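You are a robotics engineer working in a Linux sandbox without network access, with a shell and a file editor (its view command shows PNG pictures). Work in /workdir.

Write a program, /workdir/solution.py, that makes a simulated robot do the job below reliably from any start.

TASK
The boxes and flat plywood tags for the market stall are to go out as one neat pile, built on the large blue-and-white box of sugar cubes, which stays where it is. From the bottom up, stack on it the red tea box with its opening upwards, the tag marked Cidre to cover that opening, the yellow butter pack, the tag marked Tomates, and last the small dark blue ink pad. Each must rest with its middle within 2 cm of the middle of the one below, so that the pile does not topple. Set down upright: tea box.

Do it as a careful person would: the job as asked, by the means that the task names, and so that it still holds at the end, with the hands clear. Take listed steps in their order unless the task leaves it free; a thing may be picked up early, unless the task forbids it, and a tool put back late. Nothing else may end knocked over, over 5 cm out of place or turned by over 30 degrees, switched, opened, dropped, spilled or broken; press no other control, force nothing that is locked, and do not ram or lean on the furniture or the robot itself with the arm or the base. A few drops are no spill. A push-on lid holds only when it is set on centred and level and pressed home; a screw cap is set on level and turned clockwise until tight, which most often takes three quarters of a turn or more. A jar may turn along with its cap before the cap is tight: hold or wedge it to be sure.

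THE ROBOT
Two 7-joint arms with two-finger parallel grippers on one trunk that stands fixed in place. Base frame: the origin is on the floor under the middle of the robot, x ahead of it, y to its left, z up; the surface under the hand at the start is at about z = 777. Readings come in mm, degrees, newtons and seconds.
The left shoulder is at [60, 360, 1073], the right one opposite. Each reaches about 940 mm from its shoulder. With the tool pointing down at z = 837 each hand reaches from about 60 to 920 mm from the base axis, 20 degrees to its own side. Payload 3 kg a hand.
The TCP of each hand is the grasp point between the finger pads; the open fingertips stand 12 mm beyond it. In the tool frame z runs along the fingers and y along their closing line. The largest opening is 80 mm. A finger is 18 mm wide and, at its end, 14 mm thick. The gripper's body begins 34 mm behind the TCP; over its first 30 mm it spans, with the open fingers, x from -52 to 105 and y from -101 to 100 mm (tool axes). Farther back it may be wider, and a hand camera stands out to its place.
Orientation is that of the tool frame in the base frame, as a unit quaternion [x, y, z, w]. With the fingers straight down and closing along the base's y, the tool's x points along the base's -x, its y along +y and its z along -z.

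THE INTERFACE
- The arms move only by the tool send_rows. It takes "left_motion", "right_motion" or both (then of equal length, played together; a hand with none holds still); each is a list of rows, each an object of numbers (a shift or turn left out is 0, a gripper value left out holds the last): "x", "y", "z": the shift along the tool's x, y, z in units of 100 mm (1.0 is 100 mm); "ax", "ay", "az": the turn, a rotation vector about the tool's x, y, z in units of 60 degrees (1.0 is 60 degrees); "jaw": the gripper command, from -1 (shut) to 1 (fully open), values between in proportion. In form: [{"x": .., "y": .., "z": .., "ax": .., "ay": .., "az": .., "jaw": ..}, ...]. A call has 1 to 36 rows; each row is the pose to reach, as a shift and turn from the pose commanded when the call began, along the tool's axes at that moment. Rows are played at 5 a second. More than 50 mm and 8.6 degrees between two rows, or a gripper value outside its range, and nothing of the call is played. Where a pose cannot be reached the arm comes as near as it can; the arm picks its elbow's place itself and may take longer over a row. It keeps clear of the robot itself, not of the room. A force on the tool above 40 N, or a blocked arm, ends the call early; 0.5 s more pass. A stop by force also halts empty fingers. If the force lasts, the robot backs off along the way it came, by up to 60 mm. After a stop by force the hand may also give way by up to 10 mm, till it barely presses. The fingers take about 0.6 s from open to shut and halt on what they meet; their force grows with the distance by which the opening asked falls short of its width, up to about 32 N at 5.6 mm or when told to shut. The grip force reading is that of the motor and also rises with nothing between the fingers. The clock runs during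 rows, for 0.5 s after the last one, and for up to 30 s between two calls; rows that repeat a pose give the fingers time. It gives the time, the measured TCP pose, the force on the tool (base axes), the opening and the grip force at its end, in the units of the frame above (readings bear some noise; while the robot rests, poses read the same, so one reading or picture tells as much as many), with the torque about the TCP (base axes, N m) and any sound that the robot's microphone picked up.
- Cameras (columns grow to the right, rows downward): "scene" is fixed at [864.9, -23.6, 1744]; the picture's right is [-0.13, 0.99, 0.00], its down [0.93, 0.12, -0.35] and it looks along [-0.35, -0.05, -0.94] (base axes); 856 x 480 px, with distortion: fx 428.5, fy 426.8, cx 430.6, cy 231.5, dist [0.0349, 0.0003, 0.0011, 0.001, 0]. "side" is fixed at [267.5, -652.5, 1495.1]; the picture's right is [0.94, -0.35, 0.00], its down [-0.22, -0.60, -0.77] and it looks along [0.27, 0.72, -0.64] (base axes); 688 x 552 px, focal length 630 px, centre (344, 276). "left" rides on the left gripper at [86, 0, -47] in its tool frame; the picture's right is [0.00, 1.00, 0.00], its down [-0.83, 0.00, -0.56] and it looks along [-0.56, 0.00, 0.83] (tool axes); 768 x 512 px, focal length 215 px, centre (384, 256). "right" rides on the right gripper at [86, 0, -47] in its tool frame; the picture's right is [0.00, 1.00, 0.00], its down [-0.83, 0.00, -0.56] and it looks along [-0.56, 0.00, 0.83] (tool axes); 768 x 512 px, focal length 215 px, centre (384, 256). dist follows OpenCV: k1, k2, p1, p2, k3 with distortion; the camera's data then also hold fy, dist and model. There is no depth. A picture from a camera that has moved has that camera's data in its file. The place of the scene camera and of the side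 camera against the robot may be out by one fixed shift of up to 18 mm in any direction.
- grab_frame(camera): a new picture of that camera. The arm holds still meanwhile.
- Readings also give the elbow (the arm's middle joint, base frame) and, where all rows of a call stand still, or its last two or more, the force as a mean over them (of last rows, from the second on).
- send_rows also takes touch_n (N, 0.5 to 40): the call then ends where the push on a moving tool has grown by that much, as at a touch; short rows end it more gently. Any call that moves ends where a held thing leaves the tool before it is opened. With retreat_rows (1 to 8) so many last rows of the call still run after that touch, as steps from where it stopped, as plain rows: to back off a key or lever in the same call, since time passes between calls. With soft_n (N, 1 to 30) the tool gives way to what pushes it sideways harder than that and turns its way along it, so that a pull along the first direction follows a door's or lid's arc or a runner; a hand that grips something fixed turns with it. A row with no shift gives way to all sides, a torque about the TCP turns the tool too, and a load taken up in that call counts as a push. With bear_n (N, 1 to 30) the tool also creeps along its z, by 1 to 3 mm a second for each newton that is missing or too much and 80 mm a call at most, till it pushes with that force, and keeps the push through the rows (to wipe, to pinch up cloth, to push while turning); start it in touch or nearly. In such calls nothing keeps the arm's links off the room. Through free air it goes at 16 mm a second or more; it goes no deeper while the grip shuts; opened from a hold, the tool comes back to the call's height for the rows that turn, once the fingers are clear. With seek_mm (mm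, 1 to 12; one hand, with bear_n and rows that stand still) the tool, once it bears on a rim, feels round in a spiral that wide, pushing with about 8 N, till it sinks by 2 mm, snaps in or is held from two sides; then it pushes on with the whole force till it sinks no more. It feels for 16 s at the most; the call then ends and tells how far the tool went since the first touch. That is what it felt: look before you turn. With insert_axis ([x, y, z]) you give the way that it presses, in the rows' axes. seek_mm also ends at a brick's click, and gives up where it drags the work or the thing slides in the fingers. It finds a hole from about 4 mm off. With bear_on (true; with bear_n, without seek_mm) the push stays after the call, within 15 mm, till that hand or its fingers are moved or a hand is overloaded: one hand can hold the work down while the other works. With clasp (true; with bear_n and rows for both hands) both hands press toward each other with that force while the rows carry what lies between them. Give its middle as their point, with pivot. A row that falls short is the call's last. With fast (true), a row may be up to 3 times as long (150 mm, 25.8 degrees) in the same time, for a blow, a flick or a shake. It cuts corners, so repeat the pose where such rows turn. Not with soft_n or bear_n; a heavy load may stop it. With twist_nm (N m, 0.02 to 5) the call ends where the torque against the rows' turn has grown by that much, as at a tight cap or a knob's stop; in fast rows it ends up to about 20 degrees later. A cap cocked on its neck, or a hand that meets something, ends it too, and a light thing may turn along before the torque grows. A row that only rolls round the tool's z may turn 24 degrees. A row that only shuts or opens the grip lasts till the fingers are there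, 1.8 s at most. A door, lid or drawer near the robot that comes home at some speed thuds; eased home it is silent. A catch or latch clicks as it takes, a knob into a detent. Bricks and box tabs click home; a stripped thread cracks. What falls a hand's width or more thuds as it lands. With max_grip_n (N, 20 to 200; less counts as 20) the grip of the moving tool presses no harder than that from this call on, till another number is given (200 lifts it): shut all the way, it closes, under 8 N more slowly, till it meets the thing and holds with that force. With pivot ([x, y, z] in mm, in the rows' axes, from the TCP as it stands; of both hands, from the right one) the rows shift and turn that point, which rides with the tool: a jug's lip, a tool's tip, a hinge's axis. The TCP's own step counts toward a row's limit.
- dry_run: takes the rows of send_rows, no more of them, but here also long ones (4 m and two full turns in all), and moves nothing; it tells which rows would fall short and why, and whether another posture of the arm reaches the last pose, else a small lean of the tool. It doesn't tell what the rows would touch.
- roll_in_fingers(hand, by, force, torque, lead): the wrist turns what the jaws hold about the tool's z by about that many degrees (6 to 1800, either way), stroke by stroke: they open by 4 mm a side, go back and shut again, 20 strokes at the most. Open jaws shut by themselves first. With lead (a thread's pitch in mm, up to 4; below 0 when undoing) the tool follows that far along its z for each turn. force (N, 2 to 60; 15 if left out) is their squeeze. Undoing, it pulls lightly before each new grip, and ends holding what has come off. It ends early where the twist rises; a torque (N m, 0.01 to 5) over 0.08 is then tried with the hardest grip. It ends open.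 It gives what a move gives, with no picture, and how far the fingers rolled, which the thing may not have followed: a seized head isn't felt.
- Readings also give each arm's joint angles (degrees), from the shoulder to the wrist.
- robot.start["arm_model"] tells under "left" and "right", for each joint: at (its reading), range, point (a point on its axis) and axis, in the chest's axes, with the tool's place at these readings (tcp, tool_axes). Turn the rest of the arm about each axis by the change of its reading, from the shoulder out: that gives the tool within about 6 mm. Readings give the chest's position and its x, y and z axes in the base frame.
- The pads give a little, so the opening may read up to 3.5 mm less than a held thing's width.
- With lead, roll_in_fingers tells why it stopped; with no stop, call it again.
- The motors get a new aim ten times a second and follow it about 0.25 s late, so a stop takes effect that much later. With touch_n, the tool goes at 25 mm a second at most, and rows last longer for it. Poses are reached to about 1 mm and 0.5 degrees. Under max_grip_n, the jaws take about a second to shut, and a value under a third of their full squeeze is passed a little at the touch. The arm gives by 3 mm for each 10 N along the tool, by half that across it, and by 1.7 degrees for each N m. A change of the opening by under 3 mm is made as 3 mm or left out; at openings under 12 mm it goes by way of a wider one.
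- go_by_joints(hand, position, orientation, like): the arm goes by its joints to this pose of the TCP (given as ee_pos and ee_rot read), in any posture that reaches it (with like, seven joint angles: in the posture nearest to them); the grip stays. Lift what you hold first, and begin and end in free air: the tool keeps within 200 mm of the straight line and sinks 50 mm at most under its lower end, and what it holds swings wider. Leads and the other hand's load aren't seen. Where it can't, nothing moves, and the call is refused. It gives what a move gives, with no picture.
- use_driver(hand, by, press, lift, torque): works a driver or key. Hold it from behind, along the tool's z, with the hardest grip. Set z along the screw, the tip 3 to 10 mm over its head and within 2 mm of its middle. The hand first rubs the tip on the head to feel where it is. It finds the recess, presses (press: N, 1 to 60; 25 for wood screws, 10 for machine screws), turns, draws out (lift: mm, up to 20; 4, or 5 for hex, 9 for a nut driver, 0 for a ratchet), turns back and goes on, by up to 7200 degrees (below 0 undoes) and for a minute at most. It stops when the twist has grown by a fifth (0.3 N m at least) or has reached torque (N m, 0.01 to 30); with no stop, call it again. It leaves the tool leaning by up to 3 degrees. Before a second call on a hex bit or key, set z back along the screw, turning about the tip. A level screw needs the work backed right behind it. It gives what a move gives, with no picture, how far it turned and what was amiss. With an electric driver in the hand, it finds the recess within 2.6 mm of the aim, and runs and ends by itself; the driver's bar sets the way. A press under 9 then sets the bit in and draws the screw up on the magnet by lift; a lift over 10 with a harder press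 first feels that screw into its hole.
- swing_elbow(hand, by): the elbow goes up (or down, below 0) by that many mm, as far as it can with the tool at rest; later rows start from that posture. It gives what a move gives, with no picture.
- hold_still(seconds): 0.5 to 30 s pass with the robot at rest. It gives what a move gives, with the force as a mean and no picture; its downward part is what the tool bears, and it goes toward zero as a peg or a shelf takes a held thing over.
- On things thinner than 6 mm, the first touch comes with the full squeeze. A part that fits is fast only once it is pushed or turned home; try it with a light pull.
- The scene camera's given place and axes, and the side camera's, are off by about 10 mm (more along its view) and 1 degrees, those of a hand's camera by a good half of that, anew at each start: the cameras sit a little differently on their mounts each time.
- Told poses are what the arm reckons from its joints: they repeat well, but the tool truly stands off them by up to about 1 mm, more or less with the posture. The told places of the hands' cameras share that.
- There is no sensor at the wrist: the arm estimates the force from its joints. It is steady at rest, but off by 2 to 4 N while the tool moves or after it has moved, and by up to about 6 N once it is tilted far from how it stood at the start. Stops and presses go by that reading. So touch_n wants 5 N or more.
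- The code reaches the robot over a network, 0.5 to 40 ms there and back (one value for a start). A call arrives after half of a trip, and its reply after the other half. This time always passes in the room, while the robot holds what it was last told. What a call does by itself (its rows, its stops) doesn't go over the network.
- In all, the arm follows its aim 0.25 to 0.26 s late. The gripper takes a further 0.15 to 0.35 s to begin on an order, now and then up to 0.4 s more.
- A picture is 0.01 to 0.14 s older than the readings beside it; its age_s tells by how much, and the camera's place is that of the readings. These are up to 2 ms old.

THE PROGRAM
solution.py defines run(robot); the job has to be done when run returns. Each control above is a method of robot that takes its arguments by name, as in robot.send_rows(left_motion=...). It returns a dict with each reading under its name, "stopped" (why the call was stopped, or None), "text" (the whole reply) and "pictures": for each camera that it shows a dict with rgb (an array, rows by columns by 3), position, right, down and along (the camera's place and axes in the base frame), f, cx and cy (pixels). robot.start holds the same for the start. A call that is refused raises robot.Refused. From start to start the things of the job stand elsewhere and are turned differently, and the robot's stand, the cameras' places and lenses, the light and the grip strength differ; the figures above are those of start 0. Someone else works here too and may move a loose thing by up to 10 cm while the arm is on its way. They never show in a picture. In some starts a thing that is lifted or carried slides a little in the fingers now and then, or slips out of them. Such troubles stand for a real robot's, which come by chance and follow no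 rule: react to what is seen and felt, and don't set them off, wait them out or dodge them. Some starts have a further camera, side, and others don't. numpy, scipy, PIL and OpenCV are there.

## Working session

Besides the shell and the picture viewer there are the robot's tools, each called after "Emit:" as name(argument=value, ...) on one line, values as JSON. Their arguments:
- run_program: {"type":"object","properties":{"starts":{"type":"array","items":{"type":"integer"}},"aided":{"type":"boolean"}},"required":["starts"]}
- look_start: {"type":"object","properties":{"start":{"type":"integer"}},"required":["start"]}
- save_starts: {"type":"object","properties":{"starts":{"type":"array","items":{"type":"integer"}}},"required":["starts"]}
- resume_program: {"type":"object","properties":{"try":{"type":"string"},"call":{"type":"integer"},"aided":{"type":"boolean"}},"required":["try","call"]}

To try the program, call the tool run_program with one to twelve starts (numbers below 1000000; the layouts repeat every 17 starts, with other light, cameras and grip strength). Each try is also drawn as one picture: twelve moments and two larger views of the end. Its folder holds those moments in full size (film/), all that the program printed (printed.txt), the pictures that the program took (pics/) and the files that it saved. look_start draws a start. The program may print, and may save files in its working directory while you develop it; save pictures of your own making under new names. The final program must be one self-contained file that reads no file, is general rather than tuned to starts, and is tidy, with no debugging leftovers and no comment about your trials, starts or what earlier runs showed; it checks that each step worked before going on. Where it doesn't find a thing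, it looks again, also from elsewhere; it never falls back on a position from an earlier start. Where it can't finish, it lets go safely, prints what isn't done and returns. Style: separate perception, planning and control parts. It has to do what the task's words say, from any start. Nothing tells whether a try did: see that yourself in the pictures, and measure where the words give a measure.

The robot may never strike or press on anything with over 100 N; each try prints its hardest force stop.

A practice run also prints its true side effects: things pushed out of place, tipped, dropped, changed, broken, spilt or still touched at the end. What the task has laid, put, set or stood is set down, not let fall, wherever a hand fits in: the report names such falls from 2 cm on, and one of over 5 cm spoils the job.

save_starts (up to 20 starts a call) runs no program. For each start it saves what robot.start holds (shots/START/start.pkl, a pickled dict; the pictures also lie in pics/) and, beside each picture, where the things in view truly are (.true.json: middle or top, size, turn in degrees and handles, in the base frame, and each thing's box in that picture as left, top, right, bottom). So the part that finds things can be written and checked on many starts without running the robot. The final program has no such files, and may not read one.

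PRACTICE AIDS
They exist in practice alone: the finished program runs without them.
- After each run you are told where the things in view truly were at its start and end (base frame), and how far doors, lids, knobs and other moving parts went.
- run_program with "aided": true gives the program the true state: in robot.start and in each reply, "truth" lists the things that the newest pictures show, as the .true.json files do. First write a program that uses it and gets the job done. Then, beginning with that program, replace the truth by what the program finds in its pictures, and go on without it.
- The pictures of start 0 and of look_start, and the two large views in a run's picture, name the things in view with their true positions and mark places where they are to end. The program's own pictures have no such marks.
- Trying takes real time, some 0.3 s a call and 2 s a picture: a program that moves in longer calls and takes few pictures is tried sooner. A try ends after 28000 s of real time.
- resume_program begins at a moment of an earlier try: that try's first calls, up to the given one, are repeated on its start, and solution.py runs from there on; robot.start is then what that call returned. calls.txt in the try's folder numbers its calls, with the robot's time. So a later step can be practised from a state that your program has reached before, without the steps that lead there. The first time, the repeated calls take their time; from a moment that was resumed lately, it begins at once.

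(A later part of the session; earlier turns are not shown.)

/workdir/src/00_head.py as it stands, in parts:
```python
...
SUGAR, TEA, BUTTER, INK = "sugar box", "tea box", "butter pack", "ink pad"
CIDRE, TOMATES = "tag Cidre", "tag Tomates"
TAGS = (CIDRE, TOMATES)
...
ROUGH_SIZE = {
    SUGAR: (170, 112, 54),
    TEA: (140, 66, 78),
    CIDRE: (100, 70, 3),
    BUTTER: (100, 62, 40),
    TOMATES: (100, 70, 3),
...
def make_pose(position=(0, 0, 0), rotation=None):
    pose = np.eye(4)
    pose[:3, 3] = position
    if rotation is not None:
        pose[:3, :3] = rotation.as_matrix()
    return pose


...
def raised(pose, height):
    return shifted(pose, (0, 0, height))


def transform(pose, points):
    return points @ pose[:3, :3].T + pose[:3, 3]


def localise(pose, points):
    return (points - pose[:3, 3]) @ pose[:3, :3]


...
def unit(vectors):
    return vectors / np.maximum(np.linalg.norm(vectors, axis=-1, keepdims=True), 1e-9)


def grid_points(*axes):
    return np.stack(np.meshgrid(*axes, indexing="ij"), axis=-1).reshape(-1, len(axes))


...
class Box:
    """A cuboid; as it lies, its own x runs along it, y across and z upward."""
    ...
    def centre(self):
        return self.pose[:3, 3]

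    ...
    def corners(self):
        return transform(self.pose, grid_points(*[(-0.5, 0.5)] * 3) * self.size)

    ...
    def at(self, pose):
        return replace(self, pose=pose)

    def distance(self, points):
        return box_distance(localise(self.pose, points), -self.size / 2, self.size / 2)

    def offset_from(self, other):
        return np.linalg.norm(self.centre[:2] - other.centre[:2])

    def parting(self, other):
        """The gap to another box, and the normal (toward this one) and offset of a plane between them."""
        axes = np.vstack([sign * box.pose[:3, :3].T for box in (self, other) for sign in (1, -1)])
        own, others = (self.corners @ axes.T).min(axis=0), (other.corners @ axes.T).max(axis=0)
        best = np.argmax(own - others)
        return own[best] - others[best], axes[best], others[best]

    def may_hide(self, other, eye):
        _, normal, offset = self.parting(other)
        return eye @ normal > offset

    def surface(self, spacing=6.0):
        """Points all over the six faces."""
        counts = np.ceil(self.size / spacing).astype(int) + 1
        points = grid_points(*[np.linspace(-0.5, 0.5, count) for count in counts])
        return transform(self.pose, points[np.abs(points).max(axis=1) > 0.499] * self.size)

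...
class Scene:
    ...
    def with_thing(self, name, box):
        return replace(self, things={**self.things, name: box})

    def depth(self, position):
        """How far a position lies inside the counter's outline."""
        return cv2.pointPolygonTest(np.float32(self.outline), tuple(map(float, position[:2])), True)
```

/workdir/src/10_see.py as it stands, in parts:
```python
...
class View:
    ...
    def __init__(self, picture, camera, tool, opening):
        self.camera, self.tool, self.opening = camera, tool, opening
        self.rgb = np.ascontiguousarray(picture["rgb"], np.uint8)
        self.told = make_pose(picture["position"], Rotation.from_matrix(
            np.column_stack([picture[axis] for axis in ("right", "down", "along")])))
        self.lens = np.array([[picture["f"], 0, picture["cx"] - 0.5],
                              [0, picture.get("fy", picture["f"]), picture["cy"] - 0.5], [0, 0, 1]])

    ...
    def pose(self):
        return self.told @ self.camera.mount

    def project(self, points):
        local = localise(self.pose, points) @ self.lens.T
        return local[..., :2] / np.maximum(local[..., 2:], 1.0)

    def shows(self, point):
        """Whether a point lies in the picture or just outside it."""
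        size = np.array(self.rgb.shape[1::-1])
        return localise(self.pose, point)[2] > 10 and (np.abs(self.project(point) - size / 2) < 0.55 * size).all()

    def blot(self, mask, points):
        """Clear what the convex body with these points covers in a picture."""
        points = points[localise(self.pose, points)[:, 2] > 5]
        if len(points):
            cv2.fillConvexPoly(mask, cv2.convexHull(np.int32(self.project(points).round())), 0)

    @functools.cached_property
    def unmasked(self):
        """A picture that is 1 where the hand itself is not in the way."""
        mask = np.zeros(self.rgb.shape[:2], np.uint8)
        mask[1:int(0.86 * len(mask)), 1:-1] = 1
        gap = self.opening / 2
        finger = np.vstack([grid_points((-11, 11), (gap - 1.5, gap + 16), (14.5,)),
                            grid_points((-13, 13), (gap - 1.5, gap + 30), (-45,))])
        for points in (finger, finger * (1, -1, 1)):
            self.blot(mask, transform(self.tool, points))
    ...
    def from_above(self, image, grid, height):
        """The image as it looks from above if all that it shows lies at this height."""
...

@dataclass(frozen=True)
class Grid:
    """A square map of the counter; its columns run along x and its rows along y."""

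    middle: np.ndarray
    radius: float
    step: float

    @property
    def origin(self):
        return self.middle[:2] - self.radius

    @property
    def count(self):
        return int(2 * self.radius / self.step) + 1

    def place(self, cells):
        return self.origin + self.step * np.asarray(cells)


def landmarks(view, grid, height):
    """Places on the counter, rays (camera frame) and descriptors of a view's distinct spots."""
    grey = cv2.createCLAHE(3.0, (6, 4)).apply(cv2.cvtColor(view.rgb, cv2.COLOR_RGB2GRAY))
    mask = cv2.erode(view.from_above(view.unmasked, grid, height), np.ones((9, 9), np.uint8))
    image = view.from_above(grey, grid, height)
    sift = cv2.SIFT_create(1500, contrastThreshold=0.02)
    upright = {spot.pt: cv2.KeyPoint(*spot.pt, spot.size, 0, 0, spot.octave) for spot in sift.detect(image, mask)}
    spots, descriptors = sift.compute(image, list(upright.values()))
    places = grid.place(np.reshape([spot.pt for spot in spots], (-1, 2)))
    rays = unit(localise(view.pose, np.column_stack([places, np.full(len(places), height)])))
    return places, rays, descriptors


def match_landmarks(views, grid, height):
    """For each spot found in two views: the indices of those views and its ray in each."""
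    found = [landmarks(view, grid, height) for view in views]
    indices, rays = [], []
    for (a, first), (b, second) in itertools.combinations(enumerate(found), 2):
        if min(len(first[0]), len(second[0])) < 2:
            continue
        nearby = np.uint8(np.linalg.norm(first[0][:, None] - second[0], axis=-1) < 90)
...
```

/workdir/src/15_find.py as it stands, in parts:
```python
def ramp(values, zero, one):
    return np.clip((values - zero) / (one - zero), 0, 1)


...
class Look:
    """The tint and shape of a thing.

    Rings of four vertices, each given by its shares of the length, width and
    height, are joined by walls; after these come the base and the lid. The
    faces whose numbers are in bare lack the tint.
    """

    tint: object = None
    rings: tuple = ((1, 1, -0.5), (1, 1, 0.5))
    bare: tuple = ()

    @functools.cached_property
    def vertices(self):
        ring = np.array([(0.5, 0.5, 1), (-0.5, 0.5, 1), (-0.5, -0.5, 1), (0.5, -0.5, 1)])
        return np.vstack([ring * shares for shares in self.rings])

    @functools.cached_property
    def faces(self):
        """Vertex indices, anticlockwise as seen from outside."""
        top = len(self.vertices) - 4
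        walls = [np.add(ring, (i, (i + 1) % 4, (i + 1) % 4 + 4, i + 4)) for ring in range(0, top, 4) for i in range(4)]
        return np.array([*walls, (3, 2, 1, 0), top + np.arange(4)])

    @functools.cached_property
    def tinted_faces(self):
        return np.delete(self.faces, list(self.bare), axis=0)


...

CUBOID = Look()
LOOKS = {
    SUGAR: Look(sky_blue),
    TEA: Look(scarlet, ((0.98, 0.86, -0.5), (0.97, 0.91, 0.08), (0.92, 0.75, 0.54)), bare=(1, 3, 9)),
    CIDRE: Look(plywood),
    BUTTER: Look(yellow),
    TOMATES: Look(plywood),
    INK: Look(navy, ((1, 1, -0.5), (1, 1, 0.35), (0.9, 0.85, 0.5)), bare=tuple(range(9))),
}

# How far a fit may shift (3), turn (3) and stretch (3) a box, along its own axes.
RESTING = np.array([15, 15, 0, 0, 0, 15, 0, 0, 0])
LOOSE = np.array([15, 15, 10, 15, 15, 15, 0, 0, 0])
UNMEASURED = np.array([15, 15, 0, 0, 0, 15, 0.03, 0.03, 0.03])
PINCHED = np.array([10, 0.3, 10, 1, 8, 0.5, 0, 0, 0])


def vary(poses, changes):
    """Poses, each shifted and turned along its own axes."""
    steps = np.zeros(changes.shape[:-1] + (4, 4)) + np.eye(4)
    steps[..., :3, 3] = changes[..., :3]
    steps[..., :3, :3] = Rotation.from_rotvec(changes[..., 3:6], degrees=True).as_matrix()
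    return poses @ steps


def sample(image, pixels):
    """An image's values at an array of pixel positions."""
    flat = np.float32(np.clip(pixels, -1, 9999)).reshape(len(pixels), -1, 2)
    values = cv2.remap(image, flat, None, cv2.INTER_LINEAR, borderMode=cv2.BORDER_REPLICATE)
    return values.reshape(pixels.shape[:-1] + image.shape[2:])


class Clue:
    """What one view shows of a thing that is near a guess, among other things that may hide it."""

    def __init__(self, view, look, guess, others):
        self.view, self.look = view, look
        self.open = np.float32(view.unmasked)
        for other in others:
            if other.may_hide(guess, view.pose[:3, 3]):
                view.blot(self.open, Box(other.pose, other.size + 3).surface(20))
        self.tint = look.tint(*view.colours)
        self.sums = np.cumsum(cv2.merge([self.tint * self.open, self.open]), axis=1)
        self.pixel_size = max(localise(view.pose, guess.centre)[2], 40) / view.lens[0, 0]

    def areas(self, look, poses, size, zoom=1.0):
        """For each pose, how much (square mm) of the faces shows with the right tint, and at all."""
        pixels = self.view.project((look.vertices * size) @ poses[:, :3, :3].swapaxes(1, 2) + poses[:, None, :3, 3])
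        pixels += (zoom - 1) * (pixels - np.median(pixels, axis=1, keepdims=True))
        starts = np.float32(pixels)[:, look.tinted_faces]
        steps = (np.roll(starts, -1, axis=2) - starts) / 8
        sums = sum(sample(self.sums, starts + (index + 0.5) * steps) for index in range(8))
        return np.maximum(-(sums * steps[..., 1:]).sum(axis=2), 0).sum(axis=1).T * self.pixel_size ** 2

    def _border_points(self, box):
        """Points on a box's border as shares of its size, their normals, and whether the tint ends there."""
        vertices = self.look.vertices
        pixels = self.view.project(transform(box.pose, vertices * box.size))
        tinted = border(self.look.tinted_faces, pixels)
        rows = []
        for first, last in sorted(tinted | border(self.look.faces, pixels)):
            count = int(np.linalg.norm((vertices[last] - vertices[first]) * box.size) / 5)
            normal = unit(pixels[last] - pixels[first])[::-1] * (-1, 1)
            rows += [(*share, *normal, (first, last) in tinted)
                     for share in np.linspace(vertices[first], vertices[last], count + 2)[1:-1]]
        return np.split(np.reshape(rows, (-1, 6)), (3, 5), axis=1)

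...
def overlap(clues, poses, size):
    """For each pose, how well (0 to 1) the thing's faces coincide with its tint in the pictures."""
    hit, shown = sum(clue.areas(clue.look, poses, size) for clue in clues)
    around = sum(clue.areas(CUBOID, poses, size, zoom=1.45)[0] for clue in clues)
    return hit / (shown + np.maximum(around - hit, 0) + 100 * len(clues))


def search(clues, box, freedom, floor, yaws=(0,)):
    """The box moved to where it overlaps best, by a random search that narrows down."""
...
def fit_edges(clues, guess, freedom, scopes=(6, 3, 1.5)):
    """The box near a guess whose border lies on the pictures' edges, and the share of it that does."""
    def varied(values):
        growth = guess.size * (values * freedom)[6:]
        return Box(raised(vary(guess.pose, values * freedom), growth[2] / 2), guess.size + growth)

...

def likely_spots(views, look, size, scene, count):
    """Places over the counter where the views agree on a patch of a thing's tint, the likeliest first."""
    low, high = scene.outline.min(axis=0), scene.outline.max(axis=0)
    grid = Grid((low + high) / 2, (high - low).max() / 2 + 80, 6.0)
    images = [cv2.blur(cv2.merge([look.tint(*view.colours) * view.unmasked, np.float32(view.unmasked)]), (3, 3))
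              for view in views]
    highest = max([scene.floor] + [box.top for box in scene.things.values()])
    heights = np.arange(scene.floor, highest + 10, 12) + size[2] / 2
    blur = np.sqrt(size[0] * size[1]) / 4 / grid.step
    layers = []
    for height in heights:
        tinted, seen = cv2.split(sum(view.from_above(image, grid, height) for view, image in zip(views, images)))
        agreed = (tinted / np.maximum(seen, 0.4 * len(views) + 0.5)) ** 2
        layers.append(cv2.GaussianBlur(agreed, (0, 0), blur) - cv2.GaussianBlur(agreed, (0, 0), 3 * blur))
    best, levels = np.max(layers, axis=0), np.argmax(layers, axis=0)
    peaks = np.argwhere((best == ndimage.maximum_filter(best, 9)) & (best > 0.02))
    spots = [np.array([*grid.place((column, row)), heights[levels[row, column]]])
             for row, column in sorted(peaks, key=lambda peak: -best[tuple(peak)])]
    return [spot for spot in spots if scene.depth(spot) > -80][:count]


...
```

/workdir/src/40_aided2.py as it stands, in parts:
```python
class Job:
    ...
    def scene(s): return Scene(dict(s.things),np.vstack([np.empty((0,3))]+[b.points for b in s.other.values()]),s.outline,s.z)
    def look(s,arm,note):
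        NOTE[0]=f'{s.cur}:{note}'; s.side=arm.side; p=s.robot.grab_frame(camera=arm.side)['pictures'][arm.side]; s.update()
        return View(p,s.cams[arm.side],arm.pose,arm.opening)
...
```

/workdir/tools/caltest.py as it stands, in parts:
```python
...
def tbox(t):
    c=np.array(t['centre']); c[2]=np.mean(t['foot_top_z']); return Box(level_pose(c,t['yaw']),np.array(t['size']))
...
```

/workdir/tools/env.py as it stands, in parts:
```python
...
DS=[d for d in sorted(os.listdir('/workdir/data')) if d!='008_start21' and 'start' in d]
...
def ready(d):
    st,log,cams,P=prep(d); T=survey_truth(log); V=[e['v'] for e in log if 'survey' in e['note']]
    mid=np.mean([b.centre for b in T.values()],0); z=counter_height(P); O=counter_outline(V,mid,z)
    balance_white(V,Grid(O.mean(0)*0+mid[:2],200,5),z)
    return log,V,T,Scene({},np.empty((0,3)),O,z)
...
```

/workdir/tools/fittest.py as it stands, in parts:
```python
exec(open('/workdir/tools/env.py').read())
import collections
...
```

View /workdir/viz/m.png

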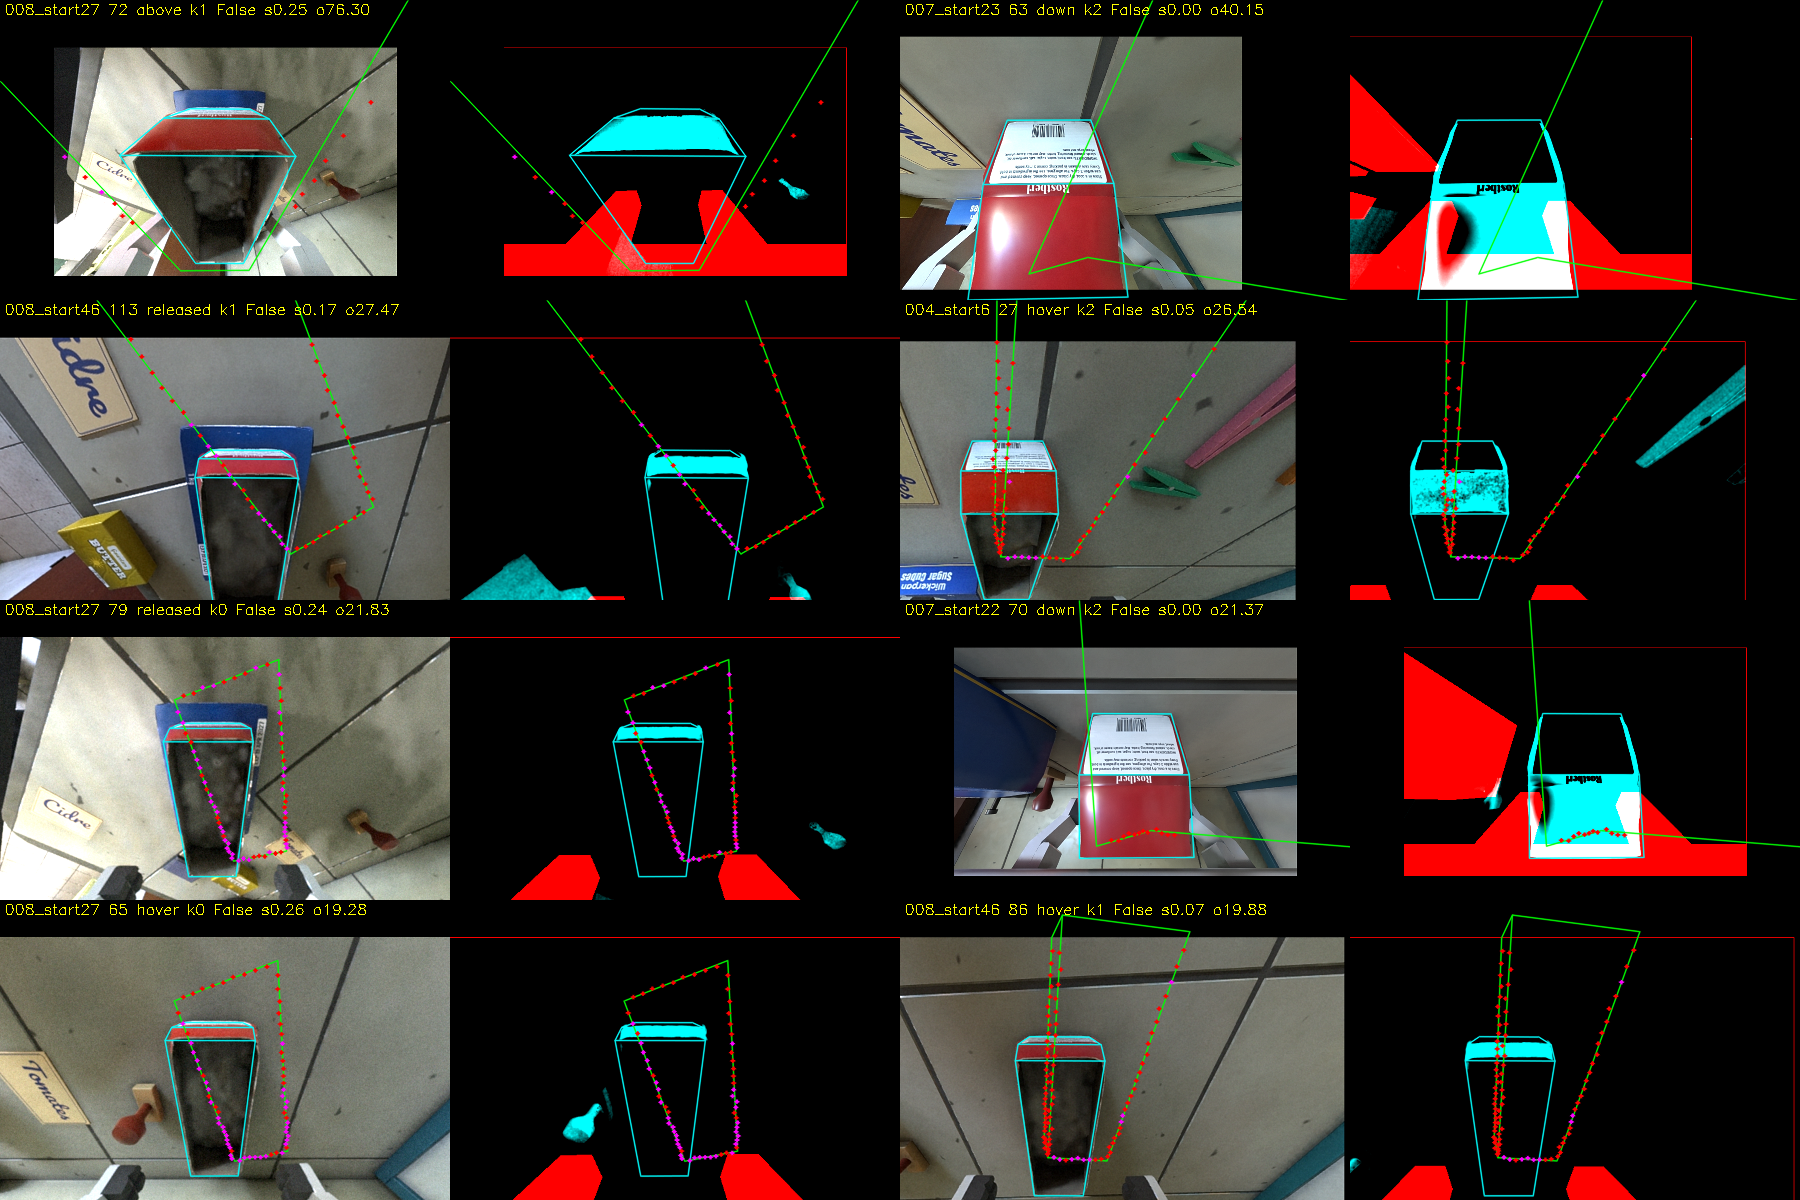

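```bash
cd /workdir && python3 - <<'E'
s=open('/workdir/src/15_find.py').read()
a=s.index("        starts = np.float32(pixels)"); b=s.index("    def _border_points")
s=s[:a]+'''        return sum_within(self.sums, np.float32(pixels)[:, look.tinted_faces]).sum(axis=1).T * self.pixel_size ** 2

'''+s[b:]
s=s.replace('''class Clue:''','''def sum_within(row_sums, polygons):
    """An image's sum within each convex, anticlockwise polygon, from its running sums along the rows."""
    x, y = np.moveaxis(polygons, (-1, -2), (0, 1))[..., None]
    top, bottom = np.clip([y.min(axis=0), y.max(axis=0)], 0, len(row_sums))
    rows = top + (bottom - top) * np.arange(0.05, 1, 0.1, dtype=np.float32)
    fall = np.roll(y, -1, axis=0) - y + 1e-6
    columns = x + (rows - y) * ((np.roll(x, -1, axis=0) - x) / fall)
    left, right = np.where(fall > 0, columns, -np.inf).max(axis=0), np.where(fall > 0, np.inf, columns).min(axis=0)
    before, through = (sample(row_sums, np.stack([ends, rows], axis=-1)) for ends in (left, right))
    return np.maximum(through - before, 0).mean(axis=-2) * (bottom - top)


class Clue:''')
open('/workdir/src/15_find.py','w').write(s)
E
rm viz/m.png; time python3 tools/tracktest.py
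```

```text
butte:above      [17, 1, 8, 10] good min [1.05 1.23 1.23 1.35] bad max [1.49 1.48 1.23 1.21]
butte:down       [18, 0, 26, 10] good min [1.06 1.06 1.15 1.15] bad max [1.27 1.08 1.03 0.95]
butte:hover      [18, 0, 35, 1] good min [1.22 1.23 1.34 1.37] bad max [0.59 0.  ]
butte:released   [18, 0, 36, 0] good min [1.08 1.1  1.12 1.21] bad max [0]
ink p:above      [14, 1, 6, 9] good min [0.58 0.6  0.65 0.69] bad max [0.94 0.91 0.9  0.86]
ink p:down       [21, 1, 33, 11] good min [0.53 0.53 0.53 0.59] bad max [1.16 1.16 0.6  0.56]
ink p:hover      [22, 0, 44, 0] good min [1.36 1.37 1.37 1.37] bad max [0]
ink p:released   [14, 0, 27, 1] good min [1.13 1.13 1.14 1.33] bad max [0.45 0.  ]
tag:above        [27, 0, 26, 1] good min [1.02 1.13 1.14 1.15] bad max [0.71 0.  ]
tag:down         [41, 0, 74, 8] good min [0.6  0.86 0.87 0.9 ] bad max [1.28 0.99 0.65 0.57]
tag:hover        [41, 0, 81, 1] good min [1.23 1.23 1.28 1.28] bad max [0.48 0.  ]
tag:released     [29, 0, 55, 3] good min [1.21 1.24 1.25 1.25] bad max [0.73 0.52 0.16 0.  ]
tea b:above      [14, 0, 9, 5] good min [1.28 1.28 1.3  1.31] bad max [1.34 1.28 1.12 1.02]
tea b:down       [33, 0, 33, 33] good min [1.03 1.11 1.2  1.22] bad max [1.2  1.17 1.15 1.13]
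tea b:hover      [33, 0, 56, 10] good min [1.14 1.21 1.25 1.28] bad max [0.96 0.84 0.74 0.57]
tea b:released   [15, 0, 24, 6] good min [1.19 1.25 1.26 1.27] bad max [1.24 1.02 0.81 0.21]
real	1m35.611s
user	1m42.835s
sys	0m0.720s
```

View /workdir/viz/m.png

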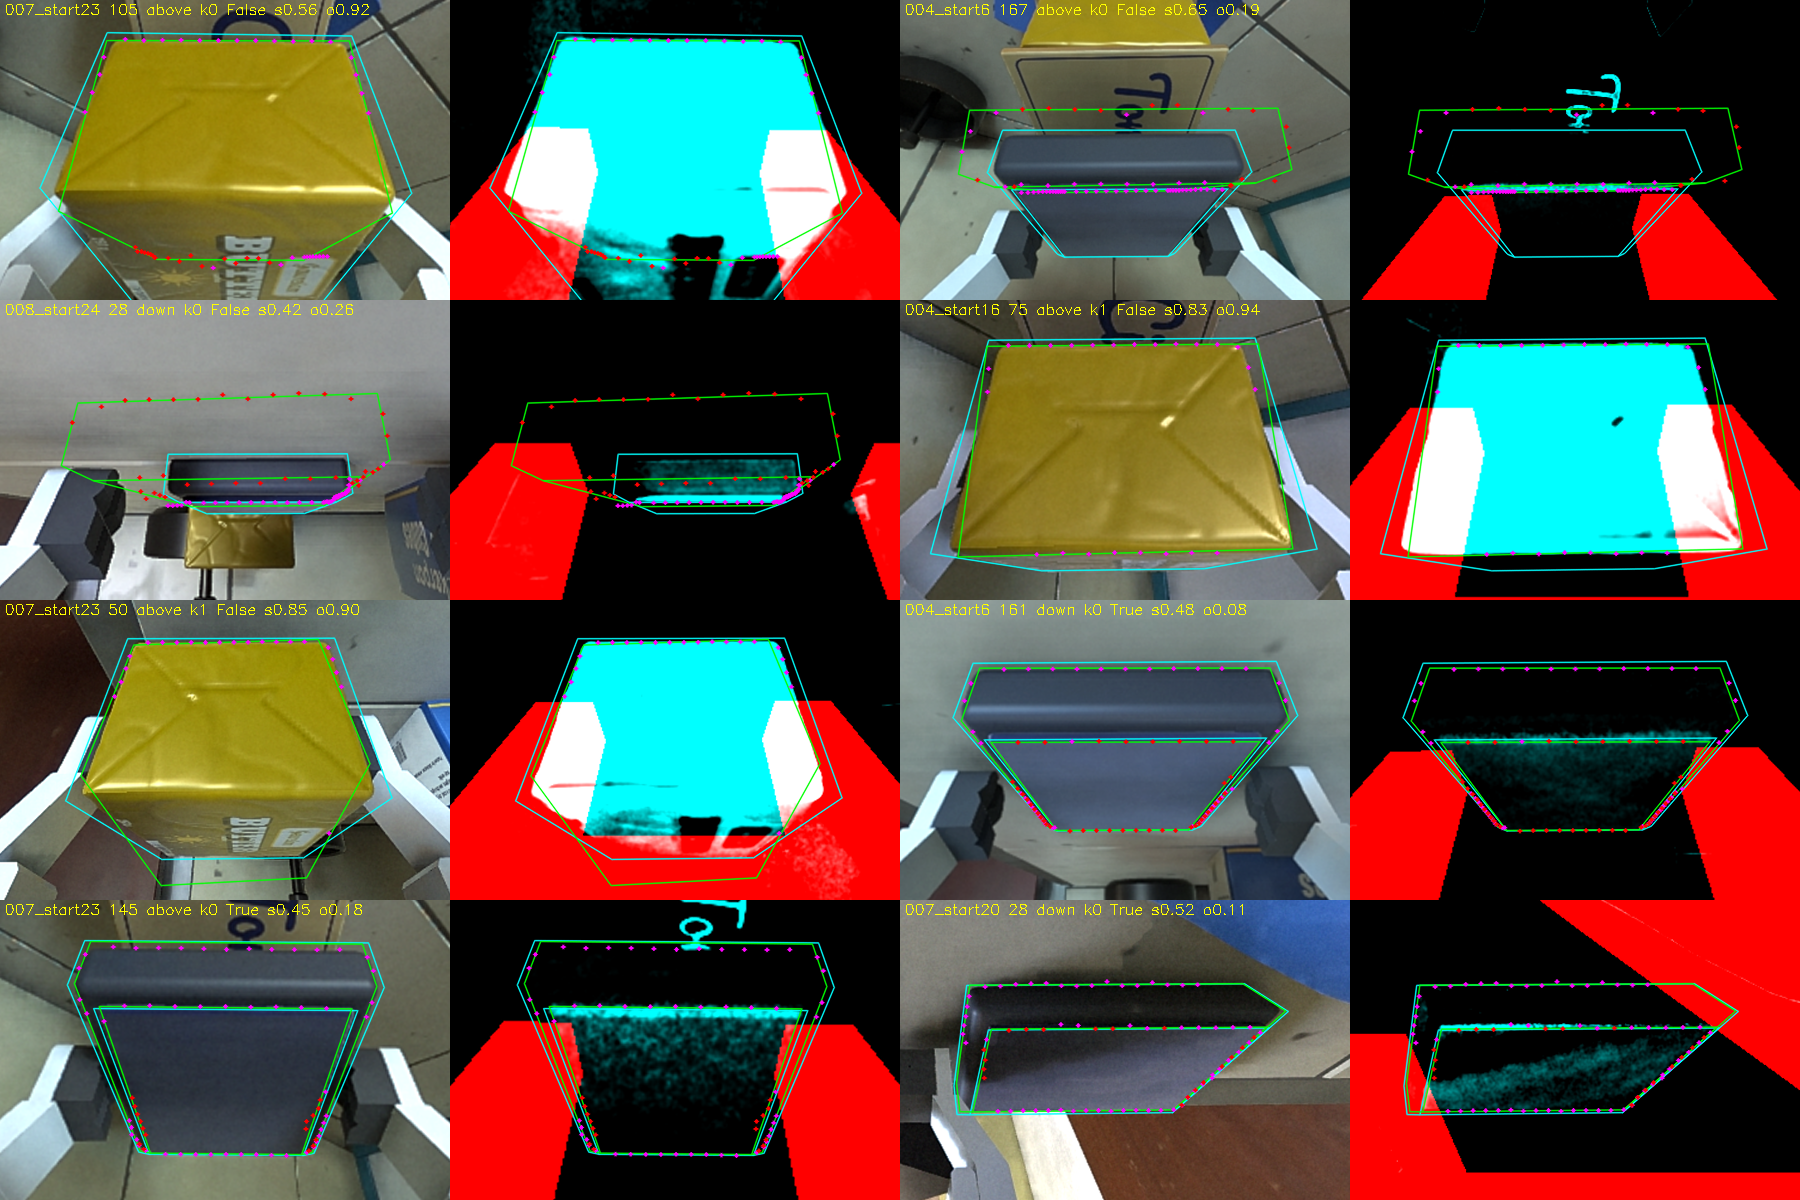

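```bash
cd /workdir && python3 - <<'E'
s=open('/workdir/src/10_see.py').read()
a=s.index("    def blot(self"); b=s.index("    @functools.cached_property\n    def colours")
s=s[:a]+'''    def mask_without(self, boxes):
        """A picture that is 1 where neither the gripper's body nor one of the boxes shows."""
        mask = np.zeros(self.rgb.shape[:2], np.uint8)
        mask[1:int(0.86 * len(mask)), 1:-1] = 1
        for box in boxes:
            points = box.surface(20)
            points = points[localise(self.pose, points)[:, 2] > 5]
            if len(points):
                cv2.fillConvexPoly(mask, cv2.convexHull(np.int32(self.project(points).round())), 0)
        return mask

    @functools.cached_property
    def fingers(self):
        """Boxes round the tips and the roots of this hand's fingers."""
        parts = ((np.array([22, 18, 23]), 3), (np.array([24, 23, 10]), -13), (np.array([26, 30, 28]), -32))
        return [Box(self.tool @ make_pose((0, side * (self.opening + size[1] - 3) / 2, height)), size)
                for side in (1, -1) for size, height in parts]

    @functools.cached_property
    def unmasked(self):
        return self.mask_without(self.fingers)

'''+s[b:]
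open('/workdir/src/10_see.py','w').write(s)

s=open('/workdir/src/00_head.py').read()
s=s.replace('''    def distance(self, points):''','''    def grown(self, growth):
        return replace(self, size=self.size + growth)

    def distance(self, points):''')
s=s.replace('''    def depth(self, position):''','''    def without(self, *names):
        return replace(self, things={name: box for name, box in self.things.items() if name not in names})

    def depth(self, position):''')
open('/workdir/src/00_head.py','w').write(s)

s=open('/workdir/src/15_find.py').read()
a=s.index("CUBOID = Look()"); b=s.index("# How far a fit")
s=s[:a]+'''CUBOID = Look()
CARTON = ((0.98, 0.86, -0.5), (0.97, 0.91, 0.08), (0.92, 0.75, 0.54))
PADDED_CASE = ((1, 1, -0.5), (1, 1, 0.35), (0.9, 0.85, 0.5))

# For each thing, the ways in which it may lie, the usual one first.
LOOKS = {
    SUGAR: [Look(sky_blue)],
    TEA: [Look(scarlet, CARTON, bare=(1, 3, 9))],
    CIDRE: [Look(plywood)],
    BUTTER: [Look(yellow), Look(yellow, axes=(0, 2, 1)), Look(yellow, axes=(1, 2, 0))],
    TOMATES: [Look(plywood)],
    INK: [Look(navy, PADDED_CASE, bare=tuple(range(9))), Look(charcoal)],
}


@dataclass(frozen=True)
class Thing(Box):
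    """A box that has been seen, and how it looks as it lies."""

    look: Look

    def lying_as(self, look):
        return Thing(self.pose, self.size[np.argsort(self.look.axes)][list(look.axes)], look)


'''+s[b:]
s=s.replace('''    faces whose numbers are in bare lack the tint.
''','''    faces whose numbers are in bare lack the tint. axes tells which of its
    usual length, width and height lie along, across and upward.
''').replace("    bare: tuple = ()\n","    bare: tuple = ()\n    axes: tuple = (0, 1, 2)\n")
a=s.index("    def __init__(self, view, look, guess, others):"); b=s.index("        self.sums =")
s=s[:a]+'''    def __init__(self, view, guess, others):
        self.view, self.look = view, guess.look
        screens = [*view.fingers, *(other.grown(4) for other in others)]
        self.open = np.float32(view.mask_without(box for box in screens if box.may_hide(guess, view.pose[:3, 3])))
        self.tint = self.look.tint(*view.colours)
'''+s[b:]
s=s.replace("count = int(np.linalg.norm((vertices[last] - vertices[first]) * box.size) / 5)\n            normal = unit(pixels[last] - pixels[first])[::-1] * (-1, 1)",
"course = pixels[last] - pixels[first]\n            count = int(min(np.linalg.norm((vertices[last] - vertices[first]) * box.size) / 4, np.hypot(*course) / 3))\n            normal = unit(course)[::-1] * (-1, 1)")
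s=s.replace("return Box(raised(vary(guess.pose, values * freedom), growth[2] / 2), guess.size + growth)","return guess.grown(growth).at(raised(vary(guess.pose, values * freedom), growth[2] / 2))")
a=s.index("def likely_spots")
s=s[:a]+'''@dataclass(frozen=True)
class Sighting:
    """A thing, the share of its border that lies on edges, and its overlap with the right tint."""

    thing: Thing
    support: float = 0.0
    overlap: float = 0.0

    @property
    def merit(self):
        return self.support + 0.7 * self.overlap


def sight(clues, guess, freedom):
    if not clues:
        return Sighting(guess)
    thing, support = fit_edges(clues, guess, freedom)
    return Sighting(thing, support, overlap(clues, thing.pose[None], thing.size)[0])


def gather_clues(views, guess, scene):
    return [Clue(view, guess, scene.things.values()) for view in views if view.shows(guess.centre)]


def track(views, guess, freedom, scene):
    """The best sighting of a thing at or near the guess; the scene holds the other things."""
    clues = gather_clues(views, guess, scene)
    near = sight(clues, guess, freedom)
    if not clues or near.merit > CERTAIN:
        return near
    farther = sight(clues, search(clues, guess, freedom, min(scene.floor, guess.bottom)), freedom)
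    return farther if farther.merit > max(near.merit + 0.1, CREDIBLE) else near


def grid_over(scene, step):
    low, high = scene.outline.min(axis=0), scene.outline.max(axis=0)
    return Grid((low + high) / 2, (high - low).max() / 2 + 80, step)


def agreed_share(views, images, grid, height, least_views):
    """For each cell, the mean of the images' first channel, given the second as its weight."""
    total, seen = cv2.split(sum(view.from_above(image, grid, height) for view, image in zip(views, images)))
    return total / np.maximum(seen, least_views)


def weighted(image, mask):
    return cv2.merge([image * mask, np.float32(mask)])


def likely_spots(views, thing, scene):
    """Places over the counter where the views agree on a patch of a thing's tint, the likeliest first."""
    grid = grid_over(scene, 6.0)
    images = [cv2.blur(weighted(thing.look.tint(*view.colours), view.unmasked), (3, 3)) for view in views]
    highest = max([scene.floor] + [box.top for box in scene.things.values()])
    heights = np.arange(scene.floor, highest + 10, 12) + thing.size[2] / 2
    blur = np.sqrt(thing.size[0] * thing.size[1]) / 4 / grid.step
    layers = []
    for height in heights:
        agreed = agreed_share(views, images, grid, height, 0.4 * len(views) + 0.5) ** 2
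        patches = cv2.GaussianBlur(agreed, (0, 0), blur) - cv2.GaussianBlur(agreed, (0, 0), 3 * blur)
        layers.append(patches * (1 - (height - heights[0]) / 600))
    best, levels = np.max(layers, axis=0), np.argmax(layers, axis=0)
    peaks = np.argwhere((best == ndimage.maximum_filter(best, 9)) & (best > 0.015))
    spots = [np.array([*grid.place((column, row)), heights[levels[row, column]]])
             for row, column in sorted(peaks, key=lambda peak: -best[tuple(peak)])]
    return [spot for spot in spots if scene.depth(spot) > -80]


def sightings_near(views, thing, spot, scene, freedom):
    """Sightings of a thing that lies on the counter, on another thing or, less likely, aslant."""
    clues = gather_clues(views, Thing(make_pose(spot), np.ones(3), thing.look), scene)
    if not clues:
        return
    yaws = range(0, 180, 15)
    tops = [box.top for box in scene.things.values() if box.distance(np.array([*spot[:2], box.centre[2]])) < 15]
    for ground in (scene.floor, *tops):
        guess = thing.at(make_pose((*spot[:2], ground + thing.size[2] / 2)))
        yield sight(clues, search(clues, guess, RESTING, scene.floor, yaws), freedom)
    aslant = sight(clues, search(clues, thing.at(make_pose(spot)), LOOSE, scene.floor, yaws), LOOSE)
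    yield replace(aslant, support=aslant.support - 0.1)


def find(views, ways_to_lie, scene, freedom=RESTING):
    """The best sighting of a thing anywhere over the counter; the scene holds the other things."""
    best = Sighting(ways_to_lie[0])
    for thing in ways_to_lie:
        for spot in likely_spots(views, thing, scene)[:5]:
            for sighting in sightings_near(views, thing, spot, scene, freedom):
                gaps = [sighting.thing.parting(other)[0] for other in scene.things.values()]
                if sighting.merit > best.merit and -6 < min([sighting.thing.bottom - scene.floor, *gaps]) < 14:
                    best = sighting
                if best.merit > CERTAIN:
                    return best
    return best


def lettering_aspect(views, tag, scene):
    """How many times as long as high the word on a tag is, or None if it shows none."""
    along, across = np.linspace(-0.43, 0.43, 87) * tag.size[0], np.linspace(-0.4, 0.4, 57) * tag.size[1]
    points = grid_points(along, across, (tag.size[2] / 2,))
    total, weights = 0, 1e-9
    for clue in gather_clues(views, tag, scene):
        pixels = clue.view.project(transform(tag.pose, points))
        shade = np.log(sample(clue.view.rgb, pixels)[:, 0] + 10.0).reshape(len(along), len(across))
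        weight = sample(clue.open, pixels) / clue.pixel_size ** 2
        total, weights = total + weight * ndimage.black_tophat(shade, 11).ravel(), weights + weight
    darkness = total / weights
    strokes = points[darkness > max(0.5 * np.percentile(darkness, 98), 0.15)]
    return strokes[:, 0].std() / strokes[:, 1].std() if len(strokes) > 150 else None


def find_clutter(views, scene):
    """Points on whatever else stands on the counter and is coloured or black."""
    grid, images = grid_over(scene, 3.0), []
    for view in views:
        red, blue, bright = view.colours
        foreign = np.maximum(ramp(np.hypot(red, 0.7 * blue + 0.3 * red), 0.18, 0.3), ramp(bright, -0.8, -1.1))
        images.append(weighted(foreign, view.mask_without(view.fingers + [box.grown(8) for box in scene.things.values()])))
    inside = cv2.fillConvexPoly(np.zeros((grid.count,) * 2, np.uint8), np.int32((scene.outline - grid.origin) / grid.step), 1)
    footing, points = ndimage.binary_erosion(inside, iterations=10), []
    for height in scene.floor + np.arange(4, 120, 6):
        solid = agreed_share(views, images, grid, height, 3) > 0.7
        solid = ndimage.binary_dilation(solid & footing, iterations=1 if points else 30, mask=solid)
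        footing = ndimage.binary_dilation(solid, iterations=1)
        points.append(np.insert(grid.place(np.argwhere(solid)[:, ::-1]), 2, height + 3, axis=1))
    return np.vstack(points)

'''
s=s.replace('''PINCHED = np.array([10, 0.3, 10, 1, 8, 0.5, 0, 0, 0])
''','''PINCHED = np.array([10, 0.3, 10, 1, 8, 0.5, 0, 0, 0])

# Merits of a sighting.
CREDIBLE, CERTAIN = 1.08, 1.33
''').replace("cv2.merge([self.tint * self.open, self.open])","weighted(self.tint, self.open)")
open('/workdir/src/15_find.py','w').write(s)
E
cat >> tools/env.py <<'E'
def th(n,b): return Thing(b.pose,np.array(b.size,float),LOOKS[n][0])
def ways(n,size=None):
    t=Thing(np.eye(4),np.array(ROUGH_SIZE[n],float) if size is None else size,LOOKS[n][0]); return [t.lying_as(l) for l in LOOKS[n]]
def plot_scene(sc,V,others=(),k=1.9,px=385):
    g=Grid(np.mean([b.centre for b in sc.things.values()],0)+[30,20,0],px*k/2*1.15,k*1.15)
    S=np.array([v.from_above(v.rgb,g,sc.floor+1) for v in V]).astype(np.float32); M=np.array([v.from_above(v.unmasked,g,sc.floor+1) for v in V]); S[M==0]=np.nan
    im=np.uint8(np.clip(np.nan_to_num(np.nanmedian(S,0)),0,255))[...,::-1].copy(); f=lambda p:np.int32(((p[...,:2]-g.origin)/g.step).round())
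    for p in sc.clutter: cv2.circle(im,tuple(f(p)),1,tuple(int(c) for c in cv2.applyColorMap(np.uint8([[min((p[2]-sc.floor)*2+30,255)]]),cv2.COLORMAP_JET)[0,0]),-1)
    cv2.polylines(im,[f(sc.outline)],True,(0,255,0))
    for b in sc.things.values(): cv2.polylines(im,[f(b.corners[[0,2,6,4]])],True,(0,255,0))
    for b in others: cv2.polylines(im,[f(b.corners[[0,2,6,4]])],True,(255,255,255))
    return im[:px,:px]
E
cat > tools/findtest.py <<'E'
exec(open('/workdir/tools/env.py').read())
ims=[]
for d in DS:
    log,V,T,sc=ready(d); t0=time.time(); out=[]
    for n in (SUGAR,TEA,BUTTER,INK,CIDRE,TOMATES):
        s=find(V,ways(n),sc,UNMEASURED); tn=min(TAGS if n in TAGS else [n],key=lambda k:T[k].offset_from(s.thing))
        out.append('%s %.1f %.2f'%(tn[:5],np.linalg.norm(T[tn].centre-s.thing.centre),s.merit)+(' a%.2f'%(lettering_aspect(V,s.thing,sc) or 0) if n in TAGS else '')+(' TILT' if s.thing.tilt>0.01 else ''))
        sc=sc.with_thing(n,s.thing)
    t1=time.time(); sc=replace(sc,clutter=find_clutter(V,sc))
    print(d[4:],' | '.join(out),'%.1fs %.1fs'%(t1-t0,time.time()-t1),len(sc.clutter))
    ims.append(plot_scene(sc,V,[tbox(t) for e in log[:10] for t in e['truth'] if any(k in t['name'] for k in('peg','stamp','ashtray'))]))
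cv2.imwrite('viz/m.png',np.vstack([np.hstack(ims[i:i+4]) for i in range(1,17,4)]))
E
rm viz/m.png; time python3 -W ignore tools/findtest.py
```

```text
start0 sugar 1.0 1.23 | tea b 1.8 1.33 | butte 2.6 1.48 | ink p 2.1 1.61 | tag T 1.9 1.52 a4.39 | tag T 1.9 1.52 a0.00 5.5s 0.4s 10958Traceback (most recent call last):
  File "/workdir/tools/findtest.py", line 11, in <module>
    ims.append(plot_scene(sc,V,[tbox(t) for e in log[:10] for t in e['truth'] if any(k in t['name'] for k in('peg','stamp','ashtray'))]))
                                ~~~~^^^
  File "<string>", line 9, in tbox
KeyError: 'foot_top_z'

real	0m7.158s
user	0m8.090s
sys	0m0.314s
```

View /workdir/viz/m.png

```text
The path /workdir/viz/m.png does not exist. Please provide a valid path.
```

```bash
cd /workdir && python3 - <<'E'
s=open('/workdir/src/15_find.py').read()
s=s.replace('''                gaps = [sighting.thing.parting(other)[0] for other in scene.things.values()]
                if sighting.merit > best.merit and -6 < min([sighting.thing.bottom - scene.floor, *gaps]) < 14:
''','''                if sighting.merit > best.merit and is_plausible(sighting.thing, scene):
''').replace('''def find(views, ways''','''def is_plausible(thing, scene):
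    """Whether a thing rests on something, cuts through nothing and is not just a known thing again."""
    gaps = [thing.bottom - scene.floor] + [thing.parting(other)[0] for other in scene.things.values()]
    twins = [other for other in scene.things.values() if other.look.tint is thing.look.tint]
    return -7 < min(gaps) < 14 and all(np.linalg.norm(twin.centre - thing.centre) > 15 for twin in twins)


def find(views, ways''')
open('/workdir/src/15_find.py','w').write(s)
E
sed -i "s/for t in e\['truth'\] if any/for t in e['truth'] if 'size' in t and any/" tools/findtest.py; time python3 -W ignore tools/findtest.py
```

```text
Still running in the background as job /tmp/bash_jobs.1000/4e97a87b5bf5 (pid 2992).
```

View /workdir/viz/m.png

```text
The path /workdir/viz/m.png does not exist. Please provide a valid path.
```

```bash
J=/tmp/bash_jobs.1000/4e97a87b5bf5; cat $J/stdout $J/stderr; top -bn1 | head -12; free -m
```

```text
top - 08:31:54 up  1:40,  0 users,  load average: 1.02, 0.98, 0.76
Tasks: 83 total, 2 running, 81 sleep, 0 d-sleep, 0 stopped, 0 zombie
%Cpu(s): 47.9 us,  4.2 sy,  0.0 ni, 39.6 id,  0.0 wa,  0.0 hi,  0.0 si,  8.3 st 
MiB Mem :   3984.7 total,   3290.6 free,    590.2 used,    327.4 buff/cache     
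MiB Swap:      0.0 total,      0.0 free,      0.0 used.   3394.5 avail Mem 

  PID USER      PR  NI    VIRT    RES    SHR S  %CPU  %MEM     TIME+ COMMAND
 2996 agent     20   0  822908 325720  59528 R  92.2   8.0   9:51.23 python3.13
    1 root      10 -10   65852  13472   9956 S   4.9   0.3   0:26.26 process_a+
 1224 root      20   0       0      0      0 I   4.9   0.0   0:13.47 kdamond.0
    2 root      20   0       0      0      0 S   0.0   0.0   0:00.00 kthreadd
    3 root      20   0       0      0      0 S   0.0   0.0   0:00.00 pool_work+
               total        used        free      shared  buff/cache   available
Mem:            3984         590        3290          13         327        3394
Swap:              0           0           0
```

```bash
kill -- -$(cat /tmp/bash_jobs.1000/4e97a87b5bf5/pid); cd /workdir && python3 - <<'E'
s=open('tools/env.py').read()
s=s.replace("cv2.applyColorMap(np.uint8([[min((p[2]-sc.floor)*2+30,255)]]),cv2.COLORMAP_JET)[0,0]","JET[int(min((p[2]-sc.floor)*2+30,255))]")
s+="JET=cv2.applyColorMap(np.arange(256,dtype=np.uint8)[None],cv2.COLORMAP_JET)[0]\n"
open('tools/env.py','w').write(s)
E
time timeout 400 python3 -u -W ignore tools/findtest.py
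```

```text
start0 sugar 1.0 1.23 | tea b 1.8 1.33 | butte 2.6 1.48 | ink p 2.1 1.61 | tag T 1.9 1.52 a4.39 | tag C 1.3 1.42 a2.66 6.1s 0.4s 10958
start1 sugar 1.9 0.88 | tea b 2.2 1.29 | butte 1.9 1.49 | ink p 0.9 1.56 | tag T 0.9 1.57 a4.43 | tag C 1.7 1.47 a2.64 5.4s 0.5s 26094
start16 sugar 4.0 1.21 | tea b 0.6 1.44 | butte 2.0 1.49 | ink p 0.6 1.57 | tag T 1.9 1.44 a4.25 | tag C 2.0 1.42 a2.65 4.1s 0.5s 24696
start6 sugar 1.6 1.34 | tea b 0.9 1.26 | butte 1.0 1.43 | ink p 0.9 1.62 | tag C 2.4 1.40 a2.66 | tag T 2.5 1.40 a4.31 5.8s 0.4s 23322
start20 sugar 1.4 1.11 | tea b 2.3 1.35 | butte 2.1 1.47 | ink p 1.2 1.42 | tag T 1.2 1.44 a4.29 | tag C 0.6 1.50 a2.66 4.0s 0.5s 21340
start22 sugar 1.6 1.00 | tea b 1.2 1.36 | butte 1.6 1.49 | ink p 1.1 1.62 | tag T 1.8 1.39 a4.36 | tag C 1.0 1.32 a2.62 6.2s 0.5s 23279
start23 sugar 1.5 1.30 | tea b 1.5 1.34 | butte 0.7 1.47 | ink p 1.4 1.60 | tag T 2.4 1.49 a4.27 | tag C 2.0 1.41 a2.67 4.2s 0.4s 23078
start29 sugar 1.5 1.13 | tea b 4.0 1.36 | butte 0.5 1.39 | ink p 0.6 1.49 | tag T 1.3 1.47 a4.41 | tag C 1.6 1.49 a2.67 3.3s 0.4s 16503
start24 sugar 1.3 1.17 | tea b 1.6 1.35 | butte 1.8 1.46 | ink p 0.4 1.52 | tag T 1.3 1.44 a4.30 | tag C 2.5 1.42 a2.62 4.4s 0.5s 24319
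start25 sugar 2.0 1.29 | tea b 3.0 1.26 | butte 1.9 1.49 | ink p 1.2 1.53 | tag T 2.7 1.53 a4.30 | tag C 1.7 1.50 a2.69 5.5s 0.4s 23082
start26 sugar 0.8 1.08 | tea b 0.8 1.29 | butte 0.5 1.46 | ink p 0.4 1.62 | tag T 2.1 1.44 a4.39 | tag C 2.3 1.41 a2.60 5.1s 0.5s 23598
start27 sugar 1.2 1.17 | tea b 3.3 1.31 | butte 2.2 1.46 | ink p 1.0 1.45 | tag T 3.1 1.51 a4.41 | tag C 0.6 1.20 a2.64 7.1s 0.5s 10811
start28 sugar 6.4 1.03 | tea b 5.2 1.38 | butte 1.3 1.42 | ink p 0.8 1.54 | tag C 1.4 1.33 a2.68 | tag T 1.9 1.30 a4.37 7.1s 0.4s 22543
start30 sugar 5.5 1.08 | tea b 0.9 1.40 | butte 1.6 1.41 | ink p 1.2 1.55 | tag T 1.3 1.20 a4.25 | tag C 2.7 1.14 a2.62 6.2s 0.4s 23347
start37 sugar 1.7 1.17 | tea b 2.5 1.40 | butte 2.6 1.48 | ink p 1.8 1.44 | tag T 1.4 1.41 a4.42 | tag C 2.0 1.45 a2.65 3.9s 0.4s 21071
start39 sugar 1.5 0.98 | tea b 0.5 1.40 | butte 1.8 1.51 | ink p 1.8 1.51 | tag T 1.0 1.45 a4.33 | tag C 1.6 1.41 a2.63 3.8s 0.4s 20977
start46 sugar 1.7 1.23 | tea b 4.4 1.39 | butte 1.9 1.42 | ink p 1.6 1.51 | tag C 2.6 1.36 a2.68 | tag T 2.0 1.32 a4.44 5.7s 0.3s 18398
real	1m55.008s
user	2m2.347s
sys	0m2.779s
```

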